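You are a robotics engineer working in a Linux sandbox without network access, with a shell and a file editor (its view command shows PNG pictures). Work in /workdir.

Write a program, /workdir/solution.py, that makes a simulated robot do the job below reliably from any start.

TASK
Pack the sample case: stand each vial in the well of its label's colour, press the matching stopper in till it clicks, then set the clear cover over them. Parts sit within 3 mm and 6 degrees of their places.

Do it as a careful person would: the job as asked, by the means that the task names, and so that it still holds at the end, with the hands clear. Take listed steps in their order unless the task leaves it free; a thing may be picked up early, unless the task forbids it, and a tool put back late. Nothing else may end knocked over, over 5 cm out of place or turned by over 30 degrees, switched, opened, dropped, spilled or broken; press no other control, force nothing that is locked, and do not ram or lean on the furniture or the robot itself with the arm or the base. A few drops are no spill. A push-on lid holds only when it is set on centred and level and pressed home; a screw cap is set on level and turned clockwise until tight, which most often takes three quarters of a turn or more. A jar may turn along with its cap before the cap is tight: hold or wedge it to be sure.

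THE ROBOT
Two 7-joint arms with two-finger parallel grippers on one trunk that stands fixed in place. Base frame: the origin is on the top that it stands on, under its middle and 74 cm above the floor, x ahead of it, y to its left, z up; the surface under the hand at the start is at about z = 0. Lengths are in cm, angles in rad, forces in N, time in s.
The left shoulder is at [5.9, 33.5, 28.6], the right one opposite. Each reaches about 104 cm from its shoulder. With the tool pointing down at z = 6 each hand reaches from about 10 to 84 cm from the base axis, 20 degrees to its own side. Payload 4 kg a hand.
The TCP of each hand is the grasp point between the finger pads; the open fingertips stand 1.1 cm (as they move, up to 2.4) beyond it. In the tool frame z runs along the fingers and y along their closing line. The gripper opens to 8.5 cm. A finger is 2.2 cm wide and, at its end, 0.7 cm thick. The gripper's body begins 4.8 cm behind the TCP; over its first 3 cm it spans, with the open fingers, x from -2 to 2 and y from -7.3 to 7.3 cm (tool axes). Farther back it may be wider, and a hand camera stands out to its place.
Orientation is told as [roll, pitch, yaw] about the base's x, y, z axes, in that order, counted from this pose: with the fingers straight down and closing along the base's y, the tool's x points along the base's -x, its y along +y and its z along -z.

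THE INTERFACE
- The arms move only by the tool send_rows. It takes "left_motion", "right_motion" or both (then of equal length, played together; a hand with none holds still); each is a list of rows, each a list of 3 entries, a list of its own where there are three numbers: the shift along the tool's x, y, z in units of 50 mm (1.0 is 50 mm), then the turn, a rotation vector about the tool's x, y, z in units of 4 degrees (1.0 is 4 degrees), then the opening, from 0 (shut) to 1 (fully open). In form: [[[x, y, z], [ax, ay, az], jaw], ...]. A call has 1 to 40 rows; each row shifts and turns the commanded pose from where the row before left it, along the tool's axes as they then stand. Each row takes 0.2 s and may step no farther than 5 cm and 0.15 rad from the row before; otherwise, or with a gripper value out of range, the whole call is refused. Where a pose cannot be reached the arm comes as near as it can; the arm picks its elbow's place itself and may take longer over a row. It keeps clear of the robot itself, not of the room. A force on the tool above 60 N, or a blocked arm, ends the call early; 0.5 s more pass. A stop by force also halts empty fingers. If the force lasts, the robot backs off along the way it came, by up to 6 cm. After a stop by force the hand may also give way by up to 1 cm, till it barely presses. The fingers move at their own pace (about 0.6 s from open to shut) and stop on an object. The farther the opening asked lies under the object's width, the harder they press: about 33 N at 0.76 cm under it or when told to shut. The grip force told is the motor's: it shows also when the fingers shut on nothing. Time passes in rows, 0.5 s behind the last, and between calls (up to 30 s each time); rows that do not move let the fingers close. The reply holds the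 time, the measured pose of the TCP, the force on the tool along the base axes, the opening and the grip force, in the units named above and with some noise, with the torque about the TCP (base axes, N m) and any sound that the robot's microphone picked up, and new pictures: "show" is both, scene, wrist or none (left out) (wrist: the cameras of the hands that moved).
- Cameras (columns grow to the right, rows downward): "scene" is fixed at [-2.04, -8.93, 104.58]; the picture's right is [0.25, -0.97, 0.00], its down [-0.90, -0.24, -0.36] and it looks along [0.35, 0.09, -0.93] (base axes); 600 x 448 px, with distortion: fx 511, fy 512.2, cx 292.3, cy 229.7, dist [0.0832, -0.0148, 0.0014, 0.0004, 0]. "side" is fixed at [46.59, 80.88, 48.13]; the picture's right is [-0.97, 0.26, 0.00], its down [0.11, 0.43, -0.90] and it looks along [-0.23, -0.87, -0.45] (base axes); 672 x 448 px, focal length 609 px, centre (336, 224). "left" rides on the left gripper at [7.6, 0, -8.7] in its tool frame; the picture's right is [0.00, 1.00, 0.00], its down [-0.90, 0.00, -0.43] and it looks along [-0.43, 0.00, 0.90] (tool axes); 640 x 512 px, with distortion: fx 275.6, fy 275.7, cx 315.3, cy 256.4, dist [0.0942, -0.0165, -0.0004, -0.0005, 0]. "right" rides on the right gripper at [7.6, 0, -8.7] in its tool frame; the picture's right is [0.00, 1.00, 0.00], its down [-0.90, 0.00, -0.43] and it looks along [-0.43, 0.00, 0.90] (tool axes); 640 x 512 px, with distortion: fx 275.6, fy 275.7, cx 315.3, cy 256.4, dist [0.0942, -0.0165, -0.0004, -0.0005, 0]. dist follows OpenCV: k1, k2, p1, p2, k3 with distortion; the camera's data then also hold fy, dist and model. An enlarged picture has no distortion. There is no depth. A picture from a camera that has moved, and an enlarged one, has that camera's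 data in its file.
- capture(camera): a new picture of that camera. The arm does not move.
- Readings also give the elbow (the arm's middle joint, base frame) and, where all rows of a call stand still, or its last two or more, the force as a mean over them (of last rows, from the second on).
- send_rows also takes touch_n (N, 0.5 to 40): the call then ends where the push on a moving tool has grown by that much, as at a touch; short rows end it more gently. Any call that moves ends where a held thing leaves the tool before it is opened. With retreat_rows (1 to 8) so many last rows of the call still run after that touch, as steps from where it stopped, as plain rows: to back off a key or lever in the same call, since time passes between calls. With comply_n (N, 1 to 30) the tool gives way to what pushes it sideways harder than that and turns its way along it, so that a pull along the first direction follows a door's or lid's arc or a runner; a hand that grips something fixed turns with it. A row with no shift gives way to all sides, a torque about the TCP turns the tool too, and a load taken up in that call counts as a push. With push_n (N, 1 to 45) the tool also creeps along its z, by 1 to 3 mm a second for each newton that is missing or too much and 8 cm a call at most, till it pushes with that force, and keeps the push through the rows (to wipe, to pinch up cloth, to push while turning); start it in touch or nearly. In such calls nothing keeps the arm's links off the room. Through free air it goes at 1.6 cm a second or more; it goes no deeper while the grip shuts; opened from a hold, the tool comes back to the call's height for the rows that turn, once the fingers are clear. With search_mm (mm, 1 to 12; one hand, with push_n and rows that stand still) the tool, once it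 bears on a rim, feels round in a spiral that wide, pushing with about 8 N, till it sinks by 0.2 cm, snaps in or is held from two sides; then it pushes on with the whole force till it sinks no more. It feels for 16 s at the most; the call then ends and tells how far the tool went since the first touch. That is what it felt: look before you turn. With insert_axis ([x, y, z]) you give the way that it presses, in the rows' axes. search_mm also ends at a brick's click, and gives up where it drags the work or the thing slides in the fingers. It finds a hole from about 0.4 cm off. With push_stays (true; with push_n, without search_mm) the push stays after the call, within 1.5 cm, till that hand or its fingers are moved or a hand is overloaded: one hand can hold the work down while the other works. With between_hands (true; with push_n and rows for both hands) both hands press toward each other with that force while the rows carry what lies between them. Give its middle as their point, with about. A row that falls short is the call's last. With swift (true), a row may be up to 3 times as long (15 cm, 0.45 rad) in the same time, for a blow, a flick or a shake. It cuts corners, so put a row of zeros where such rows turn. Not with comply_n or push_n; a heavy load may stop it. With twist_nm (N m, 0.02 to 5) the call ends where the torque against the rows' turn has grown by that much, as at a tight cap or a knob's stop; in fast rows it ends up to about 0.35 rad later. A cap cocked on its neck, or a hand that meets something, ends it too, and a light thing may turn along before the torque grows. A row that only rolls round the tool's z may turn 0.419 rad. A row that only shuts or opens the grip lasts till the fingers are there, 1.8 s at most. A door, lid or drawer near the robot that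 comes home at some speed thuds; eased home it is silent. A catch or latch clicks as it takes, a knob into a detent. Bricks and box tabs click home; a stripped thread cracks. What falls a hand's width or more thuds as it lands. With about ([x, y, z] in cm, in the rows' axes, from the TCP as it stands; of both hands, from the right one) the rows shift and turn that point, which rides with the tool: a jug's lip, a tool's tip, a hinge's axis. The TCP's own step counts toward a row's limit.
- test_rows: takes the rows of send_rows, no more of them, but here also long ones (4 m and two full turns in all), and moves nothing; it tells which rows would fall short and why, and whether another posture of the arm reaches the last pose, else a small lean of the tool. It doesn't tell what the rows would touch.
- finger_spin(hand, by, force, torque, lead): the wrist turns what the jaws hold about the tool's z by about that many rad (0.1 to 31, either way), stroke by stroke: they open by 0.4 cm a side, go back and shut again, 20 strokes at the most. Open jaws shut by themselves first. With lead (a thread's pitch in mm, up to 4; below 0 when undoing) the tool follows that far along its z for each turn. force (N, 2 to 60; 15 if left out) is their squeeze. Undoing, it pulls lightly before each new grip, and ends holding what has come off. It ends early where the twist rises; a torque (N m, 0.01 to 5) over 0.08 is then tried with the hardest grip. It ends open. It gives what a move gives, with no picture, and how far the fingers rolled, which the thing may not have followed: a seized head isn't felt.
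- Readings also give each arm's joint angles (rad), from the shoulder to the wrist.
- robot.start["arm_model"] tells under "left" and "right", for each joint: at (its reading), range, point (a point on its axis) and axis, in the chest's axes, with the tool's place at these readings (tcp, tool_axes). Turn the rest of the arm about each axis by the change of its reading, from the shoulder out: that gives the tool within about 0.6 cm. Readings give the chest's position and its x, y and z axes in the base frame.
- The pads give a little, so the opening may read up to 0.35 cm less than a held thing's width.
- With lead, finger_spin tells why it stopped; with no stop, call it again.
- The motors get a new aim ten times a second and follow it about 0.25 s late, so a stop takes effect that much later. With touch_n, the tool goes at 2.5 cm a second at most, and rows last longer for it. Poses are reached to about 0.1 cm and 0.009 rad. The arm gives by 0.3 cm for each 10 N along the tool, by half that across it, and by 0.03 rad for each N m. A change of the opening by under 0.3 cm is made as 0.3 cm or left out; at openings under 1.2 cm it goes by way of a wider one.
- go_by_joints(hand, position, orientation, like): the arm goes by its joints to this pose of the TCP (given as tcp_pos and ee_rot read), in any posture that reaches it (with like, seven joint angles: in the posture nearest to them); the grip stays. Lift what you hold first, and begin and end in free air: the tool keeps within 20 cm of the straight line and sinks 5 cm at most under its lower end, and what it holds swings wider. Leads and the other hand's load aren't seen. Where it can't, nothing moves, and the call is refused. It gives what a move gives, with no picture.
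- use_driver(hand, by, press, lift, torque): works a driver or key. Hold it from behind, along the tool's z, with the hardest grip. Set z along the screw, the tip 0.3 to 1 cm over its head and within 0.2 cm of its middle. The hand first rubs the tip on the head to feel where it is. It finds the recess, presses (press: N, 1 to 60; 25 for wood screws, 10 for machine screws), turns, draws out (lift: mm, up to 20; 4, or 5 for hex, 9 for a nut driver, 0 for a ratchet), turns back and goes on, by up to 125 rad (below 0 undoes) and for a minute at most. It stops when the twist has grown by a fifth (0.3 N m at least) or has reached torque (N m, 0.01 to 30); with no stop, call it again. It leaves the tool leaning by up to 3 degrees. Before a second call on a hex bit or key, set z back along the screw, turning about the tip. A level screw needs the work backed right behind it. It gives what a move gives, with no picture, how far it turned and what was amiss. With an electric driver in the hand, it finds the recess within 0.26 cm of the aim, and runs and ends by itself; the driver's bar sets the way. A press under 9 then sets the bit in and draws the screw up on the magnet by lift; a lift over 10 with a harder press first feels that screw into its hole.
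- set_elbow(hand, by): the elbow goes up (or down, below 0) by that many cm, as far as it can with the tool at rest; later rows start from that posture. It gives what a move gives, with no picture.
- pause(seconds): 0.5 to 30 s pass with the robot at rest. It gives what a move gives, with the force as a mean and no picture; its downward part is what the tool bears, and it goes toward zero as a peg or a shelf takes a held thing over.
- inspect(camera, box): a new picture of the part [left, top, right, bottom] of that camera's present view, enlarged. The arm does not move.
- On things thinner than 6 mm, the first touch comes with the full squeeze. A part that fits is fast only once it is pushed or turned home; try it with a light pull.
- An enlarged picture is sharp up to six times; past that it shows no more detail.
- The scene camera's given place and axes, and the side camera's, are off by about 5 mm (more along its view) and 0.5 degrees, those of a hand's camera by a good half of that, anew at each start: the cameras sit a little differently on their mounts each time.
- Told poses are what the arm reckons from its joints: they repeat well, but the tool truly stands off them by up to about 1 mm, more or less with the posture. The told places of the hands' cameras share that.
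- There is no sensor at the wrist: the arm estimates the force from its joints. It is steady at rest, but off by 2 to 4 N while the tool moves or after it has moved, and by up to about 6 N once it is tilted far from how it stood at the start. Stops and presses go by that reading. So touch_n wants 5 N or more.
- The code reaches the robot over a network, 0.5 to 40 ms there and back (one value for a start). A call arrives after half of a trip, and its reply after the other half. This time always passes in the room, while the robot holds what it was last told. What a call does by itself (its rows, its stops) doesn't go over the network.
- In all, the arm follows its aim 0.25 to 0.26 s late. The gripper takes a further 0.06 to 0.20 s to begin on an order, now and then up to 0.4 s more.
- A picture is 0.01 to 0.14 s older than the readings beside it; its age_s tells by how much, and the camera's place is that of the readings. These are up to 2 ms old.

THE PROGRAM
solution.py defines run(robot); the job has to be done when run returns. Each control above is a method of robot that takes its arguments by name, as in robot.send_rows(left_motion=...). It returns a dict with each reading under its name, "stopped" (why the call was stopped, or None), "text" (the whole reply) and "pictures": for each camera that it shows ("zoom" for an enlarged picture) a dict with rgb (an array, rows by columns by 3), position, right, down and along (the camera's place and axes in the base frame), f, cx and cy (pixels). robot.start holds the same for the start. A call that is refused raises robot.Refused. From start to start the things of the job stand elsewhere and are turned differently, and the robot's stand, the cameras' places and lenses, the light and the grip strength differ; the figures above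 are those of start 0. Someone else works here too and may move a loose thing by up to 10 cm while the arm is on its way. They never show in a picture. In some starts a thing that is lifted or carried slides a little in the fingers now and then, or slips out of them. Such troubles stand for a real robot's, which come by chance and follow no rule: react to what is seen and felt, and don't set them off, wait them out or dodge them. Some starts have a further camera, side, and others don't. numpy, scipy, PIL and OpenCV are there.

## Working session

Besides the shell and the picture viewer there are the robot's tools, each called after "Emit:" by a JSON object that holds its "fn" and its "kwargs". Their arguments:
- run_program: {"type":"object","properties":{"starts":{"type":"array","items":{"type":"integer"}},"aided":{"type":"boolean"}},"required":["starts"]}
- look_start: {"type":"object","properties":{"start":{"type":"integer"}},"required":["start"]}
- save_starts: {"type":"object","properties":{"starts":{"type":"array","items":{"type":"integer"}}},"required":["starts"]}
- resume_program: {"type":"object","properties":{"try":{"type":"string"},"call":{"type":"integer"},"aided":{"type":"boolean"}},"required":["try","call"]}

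Start 0 reads:
clock: 0.0
left_tcp_pos: [42.69, 17.02, 27.97]
left_ee_rot: [-0.002, 0.0, 0.0]
left_force: [0.0, 0.0, 0.0]
left_ft_torque: [0.0, 0.0, 0.0]
left_opening: 8.52
left_grasp_force: 0.0
left_joint angles: [-0.119, 0.326, -0.707, 1.642, 0.22, 1.253, 2.512]
left_elbow: [18.91, 35.29, 68.6]
right_tcp_pos: [48.49, -24.68, 30.12]
right_ee_rot: [-0.002, -0.003, 0.002]
right_force: [0.0, 0.0, 0.0]
right_ft_torque: [0.0, 0.0, 0.0]
right_opening: 8.52
right_grasp_force: 0.0
right_joint angles: [-0.548, 0.606, -1.283, 1.482, 0.583, 1.48, 2.409]
right_elbow: [25.5, -46.1, 63.5]
chest position: [0.0, 0.01, 28.57]
chest axes: [[1.0, 0.0004, 0.0], [-0.0004, 1.0, 0.0], [0.0, 0.0, 1.0]]
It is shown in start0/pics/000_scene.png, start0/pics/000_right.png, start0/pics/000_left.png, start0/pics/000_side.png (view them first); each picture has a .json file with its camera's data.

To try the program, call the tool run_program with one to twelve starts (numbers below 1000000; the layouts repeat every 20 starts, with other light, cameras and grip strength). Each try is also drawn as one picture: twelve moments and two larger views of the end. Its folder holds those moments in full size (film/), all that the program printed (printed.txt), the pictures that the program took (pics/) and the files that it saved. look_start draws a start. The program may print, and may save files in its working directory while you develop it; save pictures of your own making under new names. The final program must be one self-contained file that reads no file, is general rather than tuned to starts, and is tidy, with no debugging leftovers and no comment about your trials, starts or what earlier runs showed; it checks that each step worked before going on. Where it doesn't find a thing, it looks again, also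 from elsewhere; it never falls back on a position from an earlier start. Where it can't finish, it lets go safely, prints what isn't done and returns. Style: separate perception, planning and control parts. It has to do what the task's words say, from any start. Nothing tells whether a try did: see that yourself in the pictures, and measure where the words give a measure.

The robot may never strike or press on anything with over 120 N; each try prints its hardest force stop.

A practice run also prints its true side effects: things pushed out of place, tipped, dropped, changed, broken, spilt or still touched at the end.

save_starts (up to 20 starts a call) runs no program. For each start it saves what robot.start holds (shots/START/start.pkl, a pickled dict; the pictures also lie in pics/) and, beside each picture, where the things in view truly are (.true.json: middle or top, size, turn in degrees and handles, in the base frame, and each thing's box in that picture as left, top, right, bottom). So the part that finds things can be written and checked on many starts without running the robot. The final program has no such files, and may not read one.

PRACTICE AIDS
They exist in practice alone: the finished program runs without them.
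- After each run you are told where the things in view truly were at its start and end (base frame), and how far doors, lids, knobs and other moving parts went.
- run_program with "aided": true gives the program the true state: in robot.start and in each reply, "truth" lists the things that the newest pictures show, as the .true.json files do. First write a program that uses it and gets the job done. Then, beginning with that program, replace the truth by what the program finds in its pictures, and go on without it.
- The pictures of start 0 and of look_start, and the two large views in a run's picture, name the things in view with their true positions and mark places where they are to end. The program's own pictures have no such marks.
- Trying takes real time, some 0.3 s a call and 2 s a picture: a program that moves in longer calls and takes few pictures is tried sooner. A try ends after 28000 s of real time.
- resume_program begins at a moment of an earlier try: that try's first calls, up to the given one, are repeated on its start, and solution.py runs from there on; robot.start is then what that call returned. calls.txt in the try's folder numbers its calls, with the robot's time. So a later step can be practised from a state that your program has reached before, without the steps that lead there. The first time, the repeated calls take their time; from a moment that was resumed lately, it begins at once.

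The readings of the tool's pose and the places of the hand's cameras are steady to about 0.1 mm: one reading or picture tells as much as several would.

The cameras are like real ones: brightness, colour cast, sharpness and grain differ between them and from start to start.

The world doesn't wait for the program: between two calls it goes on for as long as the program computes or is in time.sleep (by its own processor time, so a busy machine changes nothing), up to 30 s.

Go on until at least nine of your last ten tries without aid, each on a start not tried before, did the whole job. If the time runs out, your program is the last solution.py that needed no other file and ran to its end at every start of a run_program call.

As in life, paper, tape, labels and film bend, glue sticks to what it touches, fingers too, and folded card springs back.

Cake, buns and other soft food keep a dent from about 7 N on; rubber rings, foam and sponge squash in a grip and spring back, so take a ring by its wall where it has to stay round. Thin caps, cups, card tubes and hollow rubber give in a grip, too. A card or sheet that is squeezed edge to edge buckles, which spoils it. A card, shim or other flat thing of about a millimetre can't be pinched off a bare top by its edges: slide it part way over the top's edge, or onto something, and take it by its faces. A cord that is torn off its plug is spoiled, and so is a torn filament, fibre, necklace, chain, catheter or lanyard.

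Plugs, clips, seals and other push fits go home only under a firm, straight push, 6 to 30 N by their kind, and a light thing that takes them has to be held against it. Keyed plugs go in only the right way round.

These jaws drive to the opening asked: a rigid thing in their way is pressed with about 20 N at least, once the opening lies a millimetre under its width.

```bash
cd /workdir; ls -laR . | head -50; for f in start0/pics/*.json; do echo $f; cat $f; echo; done; nproc; free -g; python3 -V
```

```text
.:
total 16
drwxr-xr-x  4 agent agent 4096 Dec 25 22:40 .
drwxr-xr-x 22 root  root  4096 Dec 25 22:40 ..
drwxr-xr-x  2 agent agent 4096 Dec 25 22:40 pics
drwxr-xr-x  3 agent agent 4096 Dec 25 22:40 start0

./pics:
total 8
drwxr-xr-x 2 agent agent 4096 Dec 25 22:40 .
drwxr-xr-x 4 agent agent 4096 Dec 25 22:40 ..

./start0:
total 12
drwxr-xr-x 3 agent agent 4096 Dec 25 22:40 .
drwxr-xr-x 4 agent agent 4096 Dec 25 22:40 ..
drwxr-xr-x 2 agent agent 4096 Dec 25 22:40 pics

./start0/pics:
total 1684
drwxr-xr-x 2 agent agent   4096 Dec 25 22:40 .
drwxr-xr-x 3 agent agent   4096 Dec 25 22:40 ..
-rw-r--r-- 1 agent agent    273 Jan  1  1970 000_left.json
-rw-r--r-- 1 agent agent 341776 Jan  1  1970 000_left.png
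-rw-r--r-- 1 agent agent    275 Jan  1  1970 000_right.json
-rw-r--r-- 1 agent agent 477439 Jan  1  1970 000_right.png
-rw-r--r-- 1 agent agent    273 Jan  1  1970 000_scene.json
-rw-r--r-- 1 agent agent 385090 Jan  1  1970 000_scene.png
-rw-r--r-- 1 agent agent    194 Jan  1  1970 000_side.json
-rw-r--r-- 1 agent agent 485578 Jan  1  1970 000_side.png
start0/pics/000_left.json
{"position": [35.06, 17.11, 36.68], "right": [-0.0006, 1.0, -0.0029], "down": [0.9024, 0.0019, 0.4309], "along": [0.4309, -0.0024, -0.9024], "f": 275.6, "cx": 315.3, "cy": 256.4, "fy": 275.7, "dist": [0.0942, -0.0165, -0.0004, -0.0005, 0], "model": "radial", "age_s": 0.03}
start0/pics/000_right.json
{"position": [40.81, -24.61, 38.84], "right": [-0.0031, 1.0, -0.0025], "down": [0.9011, 0.0039, 0.4334], "along": [0.4334, -0.0009, -0.9012], "f": 275.6, "cx": 315.3, "cy": 256.4, "fy": 275.7, "dist": [0.0942, -0.0165, -0.0004, -0.0005, 0], "model": "radial", "age_s": 0.026}
start0/pics/000_scene.json
{"position": [-2.04, -8.93, 104.58], "right": [0.2537, -0.9673, 0.0], "down": [-0.9029, -0.2368, -0.3588], "along": [0.3471, 0.091, -0.9334], "f": 511.0, "cx": 292.3, "cy": 229.7, "fy": 512.2, "dist": [0.0832, -0.0148, 0.0014, 0.0004, 0], "model": "radial", "age_s": 0.028}
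start0/pics/000_side.json
{"position": [46.59, 80.88, 48.13], "right": [-0.9667, 0.2557, 0.0], "down": [0.1139, 0.4304, -0.8954], "along": [-0.229, -0.8656, -0.4452], "f": 608.8, "cx": 336.0, "cy": 224.0, "age_s": 0.031}
2
               total        used        free      shared  buff/cache   available
Mem:               3           0           3           0           0           3
Swap:              0           0           0
Python 3.13.15
```

View /workdir/start0/pics/000_scene.png

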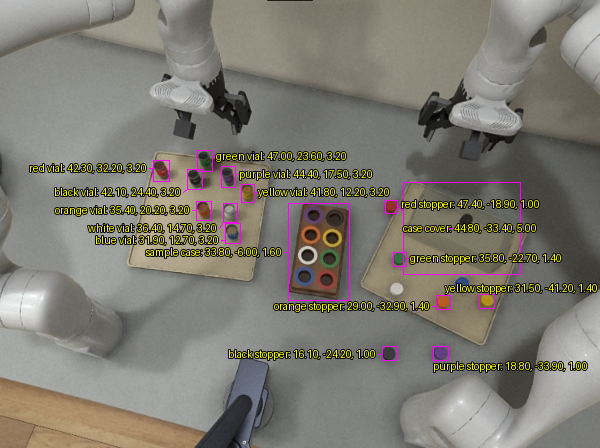

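View /workdir/start0/pics/000_right.png

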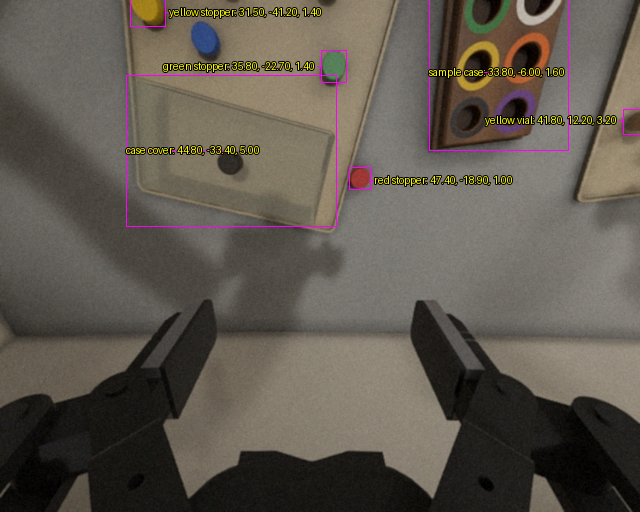

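View /workdir/start0/pics/000_left.png

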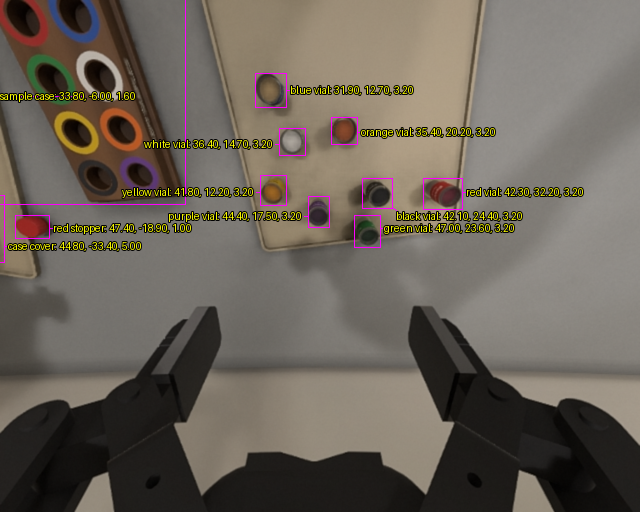

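View /workdir/start0/pics/000_side.png

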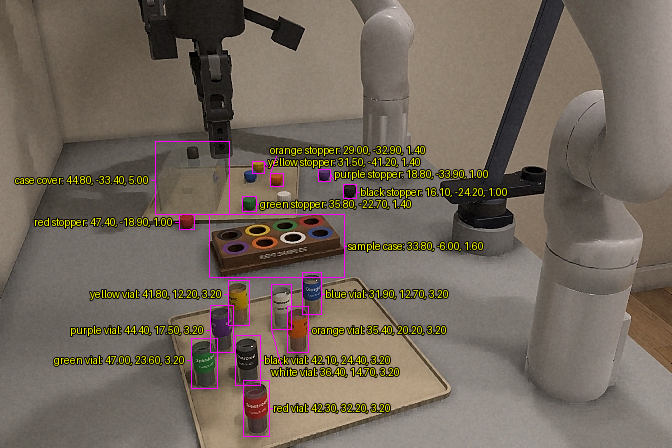

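Emit:
{"fn": "save_starts", "kwargs": {"starts": [0,1,2,3,4,5,6,7,8,9,10,11,12,13,14,15,16,17,18,19]}}

```text
shots/0: start.pkl, pics/000_scene.true.json, pics/000_right.true.json, pics/000_left.true.json, pics/000_side.true.json
shots/1: start.pkl, pics/000_scene.true.json, pics/000_right.true.json, pics/000_left.true.json, pics/000_side.true.json
shots/2: start.pkl, pics/000_scene.true.json, pics/000_right.true.json, pics/000_left.true.json, pics/000_side.true.json
shots/3: start.pkl, pics/000_scene.true.json, pics/000_right.true.json, pics/000_left.true.json, pics/000_side.true.json
shots/4: start.pkl, pics/000_scene.true.json, pics/000_right.true.json, pics/000_left.true.json, pics/000_side.true.json
shots/5: start.pkl, pics/000_scene.true.json, pics/000_right.true.json, pics/000_left.true.json, pics/000_side.true.json
shots/6: start.pkl, pics/000_scene.true.json, pics/000_right.true.json, pics/000_left.true.json, pics/000_side.true.json
shots/7: start.pkl, pics/000_scene.true.json, pics/000_right.true.json, pics/000_left.true.json, pics/000_side.true.json
shots/8: start.pkl, pics/000_scene.true.json, pics/000_right.true.json, pics/000_left.true.json, pics/000_side.true.json
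shots/9: start.pkl, pics/000_scene.true.json, pics/000_right.true.json, pics/000_left.true.json, pics/000_side.true.json
shots/10: start.pkl, pics/000_scene.true.json, pics/000_right.true.json, pics/000_left.true.json, pics/000_side.true.json
shots/11: start.pkl, pics/000_scene.true.json, pics/000_right.true.json, pics/000_left.true.json, pics/000_side.true.json
shots/12: start.pkl, pics/000_scene.true.json, pics/000_right.true.json, pics/000_left.true.json, pics/000_side.true.json
shots/13: start.pkl, pics/000_scene.true.json, pics/000_right.true.json, pics/000_left.true.json, pics/000_side.true.json
shots/14: start.pkl, pics/000_scene.true.json, pics/000_right.true.json, pics/000_left.true.json, pics/000_side.true.json
shots/15: start.pkl, pics/000_scene.true.json, pics/000_right.true.json, pics/000_left.true.json, pics/000_side.true.json
shots/16: start.pkl, pics/000_scene.true.json, pics/000_right.true.json, pics/000_left.true.json, pics/000_side.true.json
shots/17: start.pkl, pics/000_scene.true.json, pics/000_right.true.json, pics/000_left.true.json, pics/000_side.true.json
shots/18: start.pkl, pics/000_scene.true.json, pics/000_right.true.json, pics/000_left.true.json, pics/000_side.true.json
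shots/19: start.pkl, pics/000_scene.true.json, pics/000_right.true.json, pics/000_left.true.json, pics/000_side.true.json
```

```bash
cd /workdir; ls -R shots/0 shots/1; cat shots/0/pics/000_scene.true.json; python3 -c "
import pickle
d=pickle.load(open('shots/0/start.pkl','rb'))
for k,v in d.items():
    if k=='pictures':
        for c,p in v.items():
            print(c,{a:(b if a!='rgb' else b.shape) for a,b in p.items()})
    else: print(k,repr(v))
"; pip list 2>/dev/null
```

```text
shots/0:
pics
start.pkl

shots/0/pics:
000_left.json
000_left.png
000_left.true.json
000_right.json
000_right.png
000_right.true.json
000_scene.json
000_scene.png
000_scene.true.json
000_side.json
000_side.png
000_side.true.json

shots/1:
pics
start.pkl

shots/1/pics:
000_left.json
000_left.png
000_left.true.json
000_right.json
000_right.png
000_right.true.json
000_scene.json
000_scene.png
000_scene.true.json
000_side.json
000_side.png
000_side.true.json
{"time_s": 0.0, "things": [{"name": "sample case", "centre": [33.8, -6.0, 1.6], "size": [20.0, 10.4, 3.2], "yaw": -174.0, "tilt": 0, "foot_top_z": [0.0, 3.2], "box": [288, 203, 349, 300]}, {"name": "black vial", "centre": [42.1, 24.4, 3.2], "size": [2.4, 2.4, 5.5], "yaw": 72.0, "tilt": 0, "foot_top_z": [0.4, 5.9], "box": [187, 169, 202, 189]}, {"name": "yellow vial", "centre": [41.8, 12.2, 3.2], "size": [2.4, 2.4, 5.5], "yaw": 24.0, "tilt": 0, "foot_top_z": [0.4, 5.9], "box": [241, 184, 254, 202]}, {"name": "green vial", "centre": [47.0, 23.6, 3.2], "size": [2.4, 2.4, 5.5], "yaw": 104.0, "tilt": 0, "foot_top_z": [0.4, 5.9], "box": [197, 150, 212, 171]}, {"name": "red vial", "centre": [42.3, 32.2, 3.2], "size": [2.4, 2.4, 5.5], "yaw": -86.0, "tilt": 0, "foot_top_z": [0.4, 5.9], "box": [153, 160, 169, 181]}, {"name": "purple vial", "centre":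 [44.4, 17.5, 3.2], "size": [2.4, 2.4, 5.5], "yaw": 176.0, "tilt": 0, "foot_top_z": [0.4, 5.9], "box": [221, 166, 235, 187]}, {"name": "orange vial", "centre": [35.4, 20.2, 3.2], "size": [2.4, 2.4, 5.5], "yaw": 179.0, "tilt": 0, "foot_top_z": [0.4, 5.9], "box": [196, 201, 211, 220]}, {"name": "white vial", "centre": [36.4, 14.7, 3.2], "size": [2.4, 2.4, 5.5], "yaw": -95.0, "tilt": 0, "foot_top_z": [0.4, 5.9], "box": [223, 203, 237, 222]}, {"name": "blue vial", "centre": [31.9, 12.7, 3.2], "size": [2.4, 2.4, 5.5], "yaw": 98.0, "tilt": 0, "foot_top_z": [0.4, 5.9], "box": [225, 223, 240, 243]}, {"name": "case cover", "centre": [44.8, -33.4, 5.0], "size": [19.8, 10.2, 9.2], "yaw": -103.0, "tilt": 0, "foot_top_z": [0.4, 9.6], "box": [403, 182, 520, 274]}, {"name": "black stopper", "centre": [16.1, -24.2, 1.0], "size": [2.6, 2.6, 2.0], "yaw": 129.0, "tilt": 0, "foot_top_z": [0.0, 2.0], "box": [382, 346, 396, 360]}, {"name": "yellow stopper", "centre": [31.5, -41.2, 1.4], "size": [2.6, 2.6, 2.0], "yaw": -140.0, "tilt": 0, "foot_top_z": [0.4, 2.4], "box": [479, 294, 494, 308]}, {"name": "green stopper", "centre": [35.8, -22.7, 1.4], "size": [2.6, 2.6, 2.0], "yaw": -12.0, "tilt": 0, "foot_top_z": [0.4, 2.4], "box": [393, 252, 406, 266]}, {"name": "red stopper", "centre": [47.4, -18.9, 1.0], "size": [2.6, 2.6, 2.0], "yaw": 73.0, "tilt": 0, "foot_top_z": [0.0, 2.0], "box": [385, 200, 397, 213]}, {"name": "purple stopper", "centre": [18.8, -33.9, 1.0], "size": [2.6, 2.6, 2.0], "yaw": 26.0, "tilt": 0, "foot_top_z": [0.0, 2.0], "box": [433, 346, 448, 360]}, {"name": "orange stopper", "centre": [29.0, -32.9, 1.4], "size": [2.6, 2.6, 2.0], "yaw": 39.0, "tilt": 0, "foot_top_z": [0.4, 2.4], "box": [436, 295, 450, 309]}]}stopped None
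text 'clock: 0.0\nleft_tcp_pos: [42.69, 17.02, 27.97]\nleft_ee_rot: [-0.002, 0.0, 0.0]\nleft_force: [0.0, 0.0, 0.0]\nleft_ft_torque: [0.0, 0.0, 0.0]\nleft_opening: 8.52\nleft_grasp_force: 0.0\nleft_joint angles: [-0.119, 0.326, -0.707, 1.642, 0.22, 1.253, 2.512]\nleft_elbow: [18.91, 35.29, 68.6]\nright_tcp_pos: [48.49, -24.68, 30.12]\nright_ee_rot: [-0.002, -0.003, 0.002]\nright_force: [0.0, 0.0, 0.0]\nright_ft_torque: [0.0, 0.0, 0.0]\nright_opening: 8.52\nright_grasp_force: 0.0\nright_joint angles: [-0.548, 0.606, -1.283, 1.482, 0.583, 1.48, 2.409]\nright_elbow: [25.5, -46.1, 63.5]\nchest position: [0.0, 0.01, 28.57]\nchest axes: [[1.0, 0.0004, 0.0], [-0.0004, 1.0, 0.0], [0.0, 0.0, 1.0]]'
clock 0.0
left_tcp_pos [42.69, 17.02, 27.97]
left_ee_rot [-0.002, 0.0, 0.0]
left_force [0.0, 0.0, 0.0]
left_ft_torque [0.0, 0.0, 0.0]
left_opening 8.52
left_grasp_force 0.0
left_joint angles [-0.119, 0.326, -0.707, 1.642, 0.22, 1.253, 2.512]
left_elbow [18.91, 35.29, 68.6]
right_tcp_pos [48.49, -24.68, 30.12]
right_ee_rot [-0.002, -0.003, 0.002]
right_force [0.0, 0.0, 0.0]
right_ft_torque [0.0, 0.0, 0.0]
right_opening 8.52
right_grasp_force 0.0
right_joint angles [-0.548, 0.606, -1.283, 1.482, 0.583, 1.48, 2.409]
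right_elbow [25.5, -46.1, 63.5]
chest position [0.0, 0.01, 28.57]
chest axes [[1.0, 0.0004, 0.0], [-0.0004, 1.0, 0.0], [0.0, 0.0, 1.0]]
scene {'position': array([ -2.04,  -8.93, 104.58]), 'right': array([ 0.2537, -0.9673,  0.    ]), 'down': array([-0.9029, -0.2368, -0.3588]), 'along': array([ 0.3471,  0.091 , -0.9334]), 'f': 511.0, 'cx': 292.3, 'cy': 229.7, 'fy': 512.2, 'dist': array([ 0.0832, -0.0148,  0.0014,  0.0004,  0.    ]), 'model': 'radial', 'age_s': 0.028, 'rgb': (448, 600, 3)}
right {'position': array([ 40.81, -24.61,  38.84]), 'right': array([-0.0031,  1.    , -0.0025]), 'down': array([0.9011, 0.0039, 0.4334]), 'along': array([ 4.334e-01, -9.000e-04, -9.012e-01]), 'f': 275.6, 'cx': 315.3, 'cy': 256.4, 'fy': 275.7, 'dist': array([ 0.0942, -0.0165, -0.0004, -0.0005,  0.    ]), 'model': 'radial', 'age_s': 0.026, 'rgb': (512, 640, 3)}
left {'position': array([35.06, 17.11, 36.68]), 'right': array([-6.0e-04,  1.0e+00, -2.9e-03]), 'down': array([0.9024, 0.0019, 0.4309]), 'along': array([ 0.4309, -0.0024, -0.9024]), 'f': 275.6, 'cx': 315.3, 'cy': 256.4, 'fy': 275.7, 'dist': array([ 0.0942, -0.0165, -0.0004, -0.0005,  0.    ]), 'model': 'radial', 'age_s': 0.03, 'rgb': (512, 640, 3)}
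side {'position': array([46.59, 80.88, 48.13]), 'right': array([-0.9667,  0.2557,  0.    ]), 'down': array([ 0.1139,  0.4304, -0.8954]), 'along': array([-0.229 , -0.8656, -0.4452]), 'f': 608.8, 'cx': 336.0, 'cy': 224.0, 'age_s': 0.031, 'rgb': (448, 672, 3)}
arm_model {'left': {'at': [-0.11921, 0.32655, -0.70651, 1.64235, 0.21921, 1.2535, 2.51223], 'range': [[-3.05433, 3.05433], [-2.19911, 2.19911], [-3.05433, 3.05433], [0.03491, 2.53073], [-3.05433, 3.05433], [-2.04204, 2.04204], [-3.05433, 3.05433]], 'point': [[6.0, 33.0, -12.83], [5.94, 33.53, 0.0], [12.56, 34.97, 19.93], [18.93, 35.24, 39.99], [34.6, 23.04, 33.64], [42.72, 17.09, 30.34], [42.71, 17.04, 13.6]], 'axis': [[0.0, 0.0, -1.0], [-0.119, 0.9929, 0.0], [0.3185, 0.0382, 0.9471], [0.5201, 0.8283, -0.2083], [0.7677, -0.5602, -0.311], [0.589, 0.8081, -0.0017], [-0.0002, -0.0019, -1.0]], 'slides': [False, False, False, False, False, False, False], 'tcp': [42.71, 17.02, -0.61], 'tool_axes': [[-1.0, 0.0005, 0.0002], [0.0005, 1.0, -0.0019], [-0.0002, -0.0019, -1.0]]}, 'right': {'at': [-0.54786, 0.60615, -1.28247, 1.48248, 0.58364, 1.48091, 2.40855], 'range': [[-3.05433, 3.05433], [-2.19911, 2.19911], [-3.05433, 3.05433], [0.03491, 2.53073], [-3.05433, 3.05433], [-2.04204, 2.04204], [-3.05433, 3.05433]], 'point': [[6.0, -33.0, -12.83], [5.72, -33.46, 0.0], [15.62, -40.25, 17.29], [25.52, -46.07, 34.93], [40.59, -31.74, 33.43], [48.4, -24.65, 32.49], [48.44, -24.67, 15.74]], 'axis': [[0.0, 0.0, 1.0], [0.5208, 0.8537, 0.0], [-0.4863, 0.2967, -0.8218], [-0.5245, 0.6531, 0.5462], [-0.739, -0.6678, 0.0889], [-0.6707, 0.7418, -0.0033], [-0.0029, 0.0018, 1.0]], 'slides': [False, False, False, False, False, False, False], 'tcp': [48.48, -24.69, 1.54], 'tool_axes': [[-1.0, -0.002, -0.0029], [-0.002, 1.0, -0.0018], [0.0029, -0.0018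, -1.0]]}}
```

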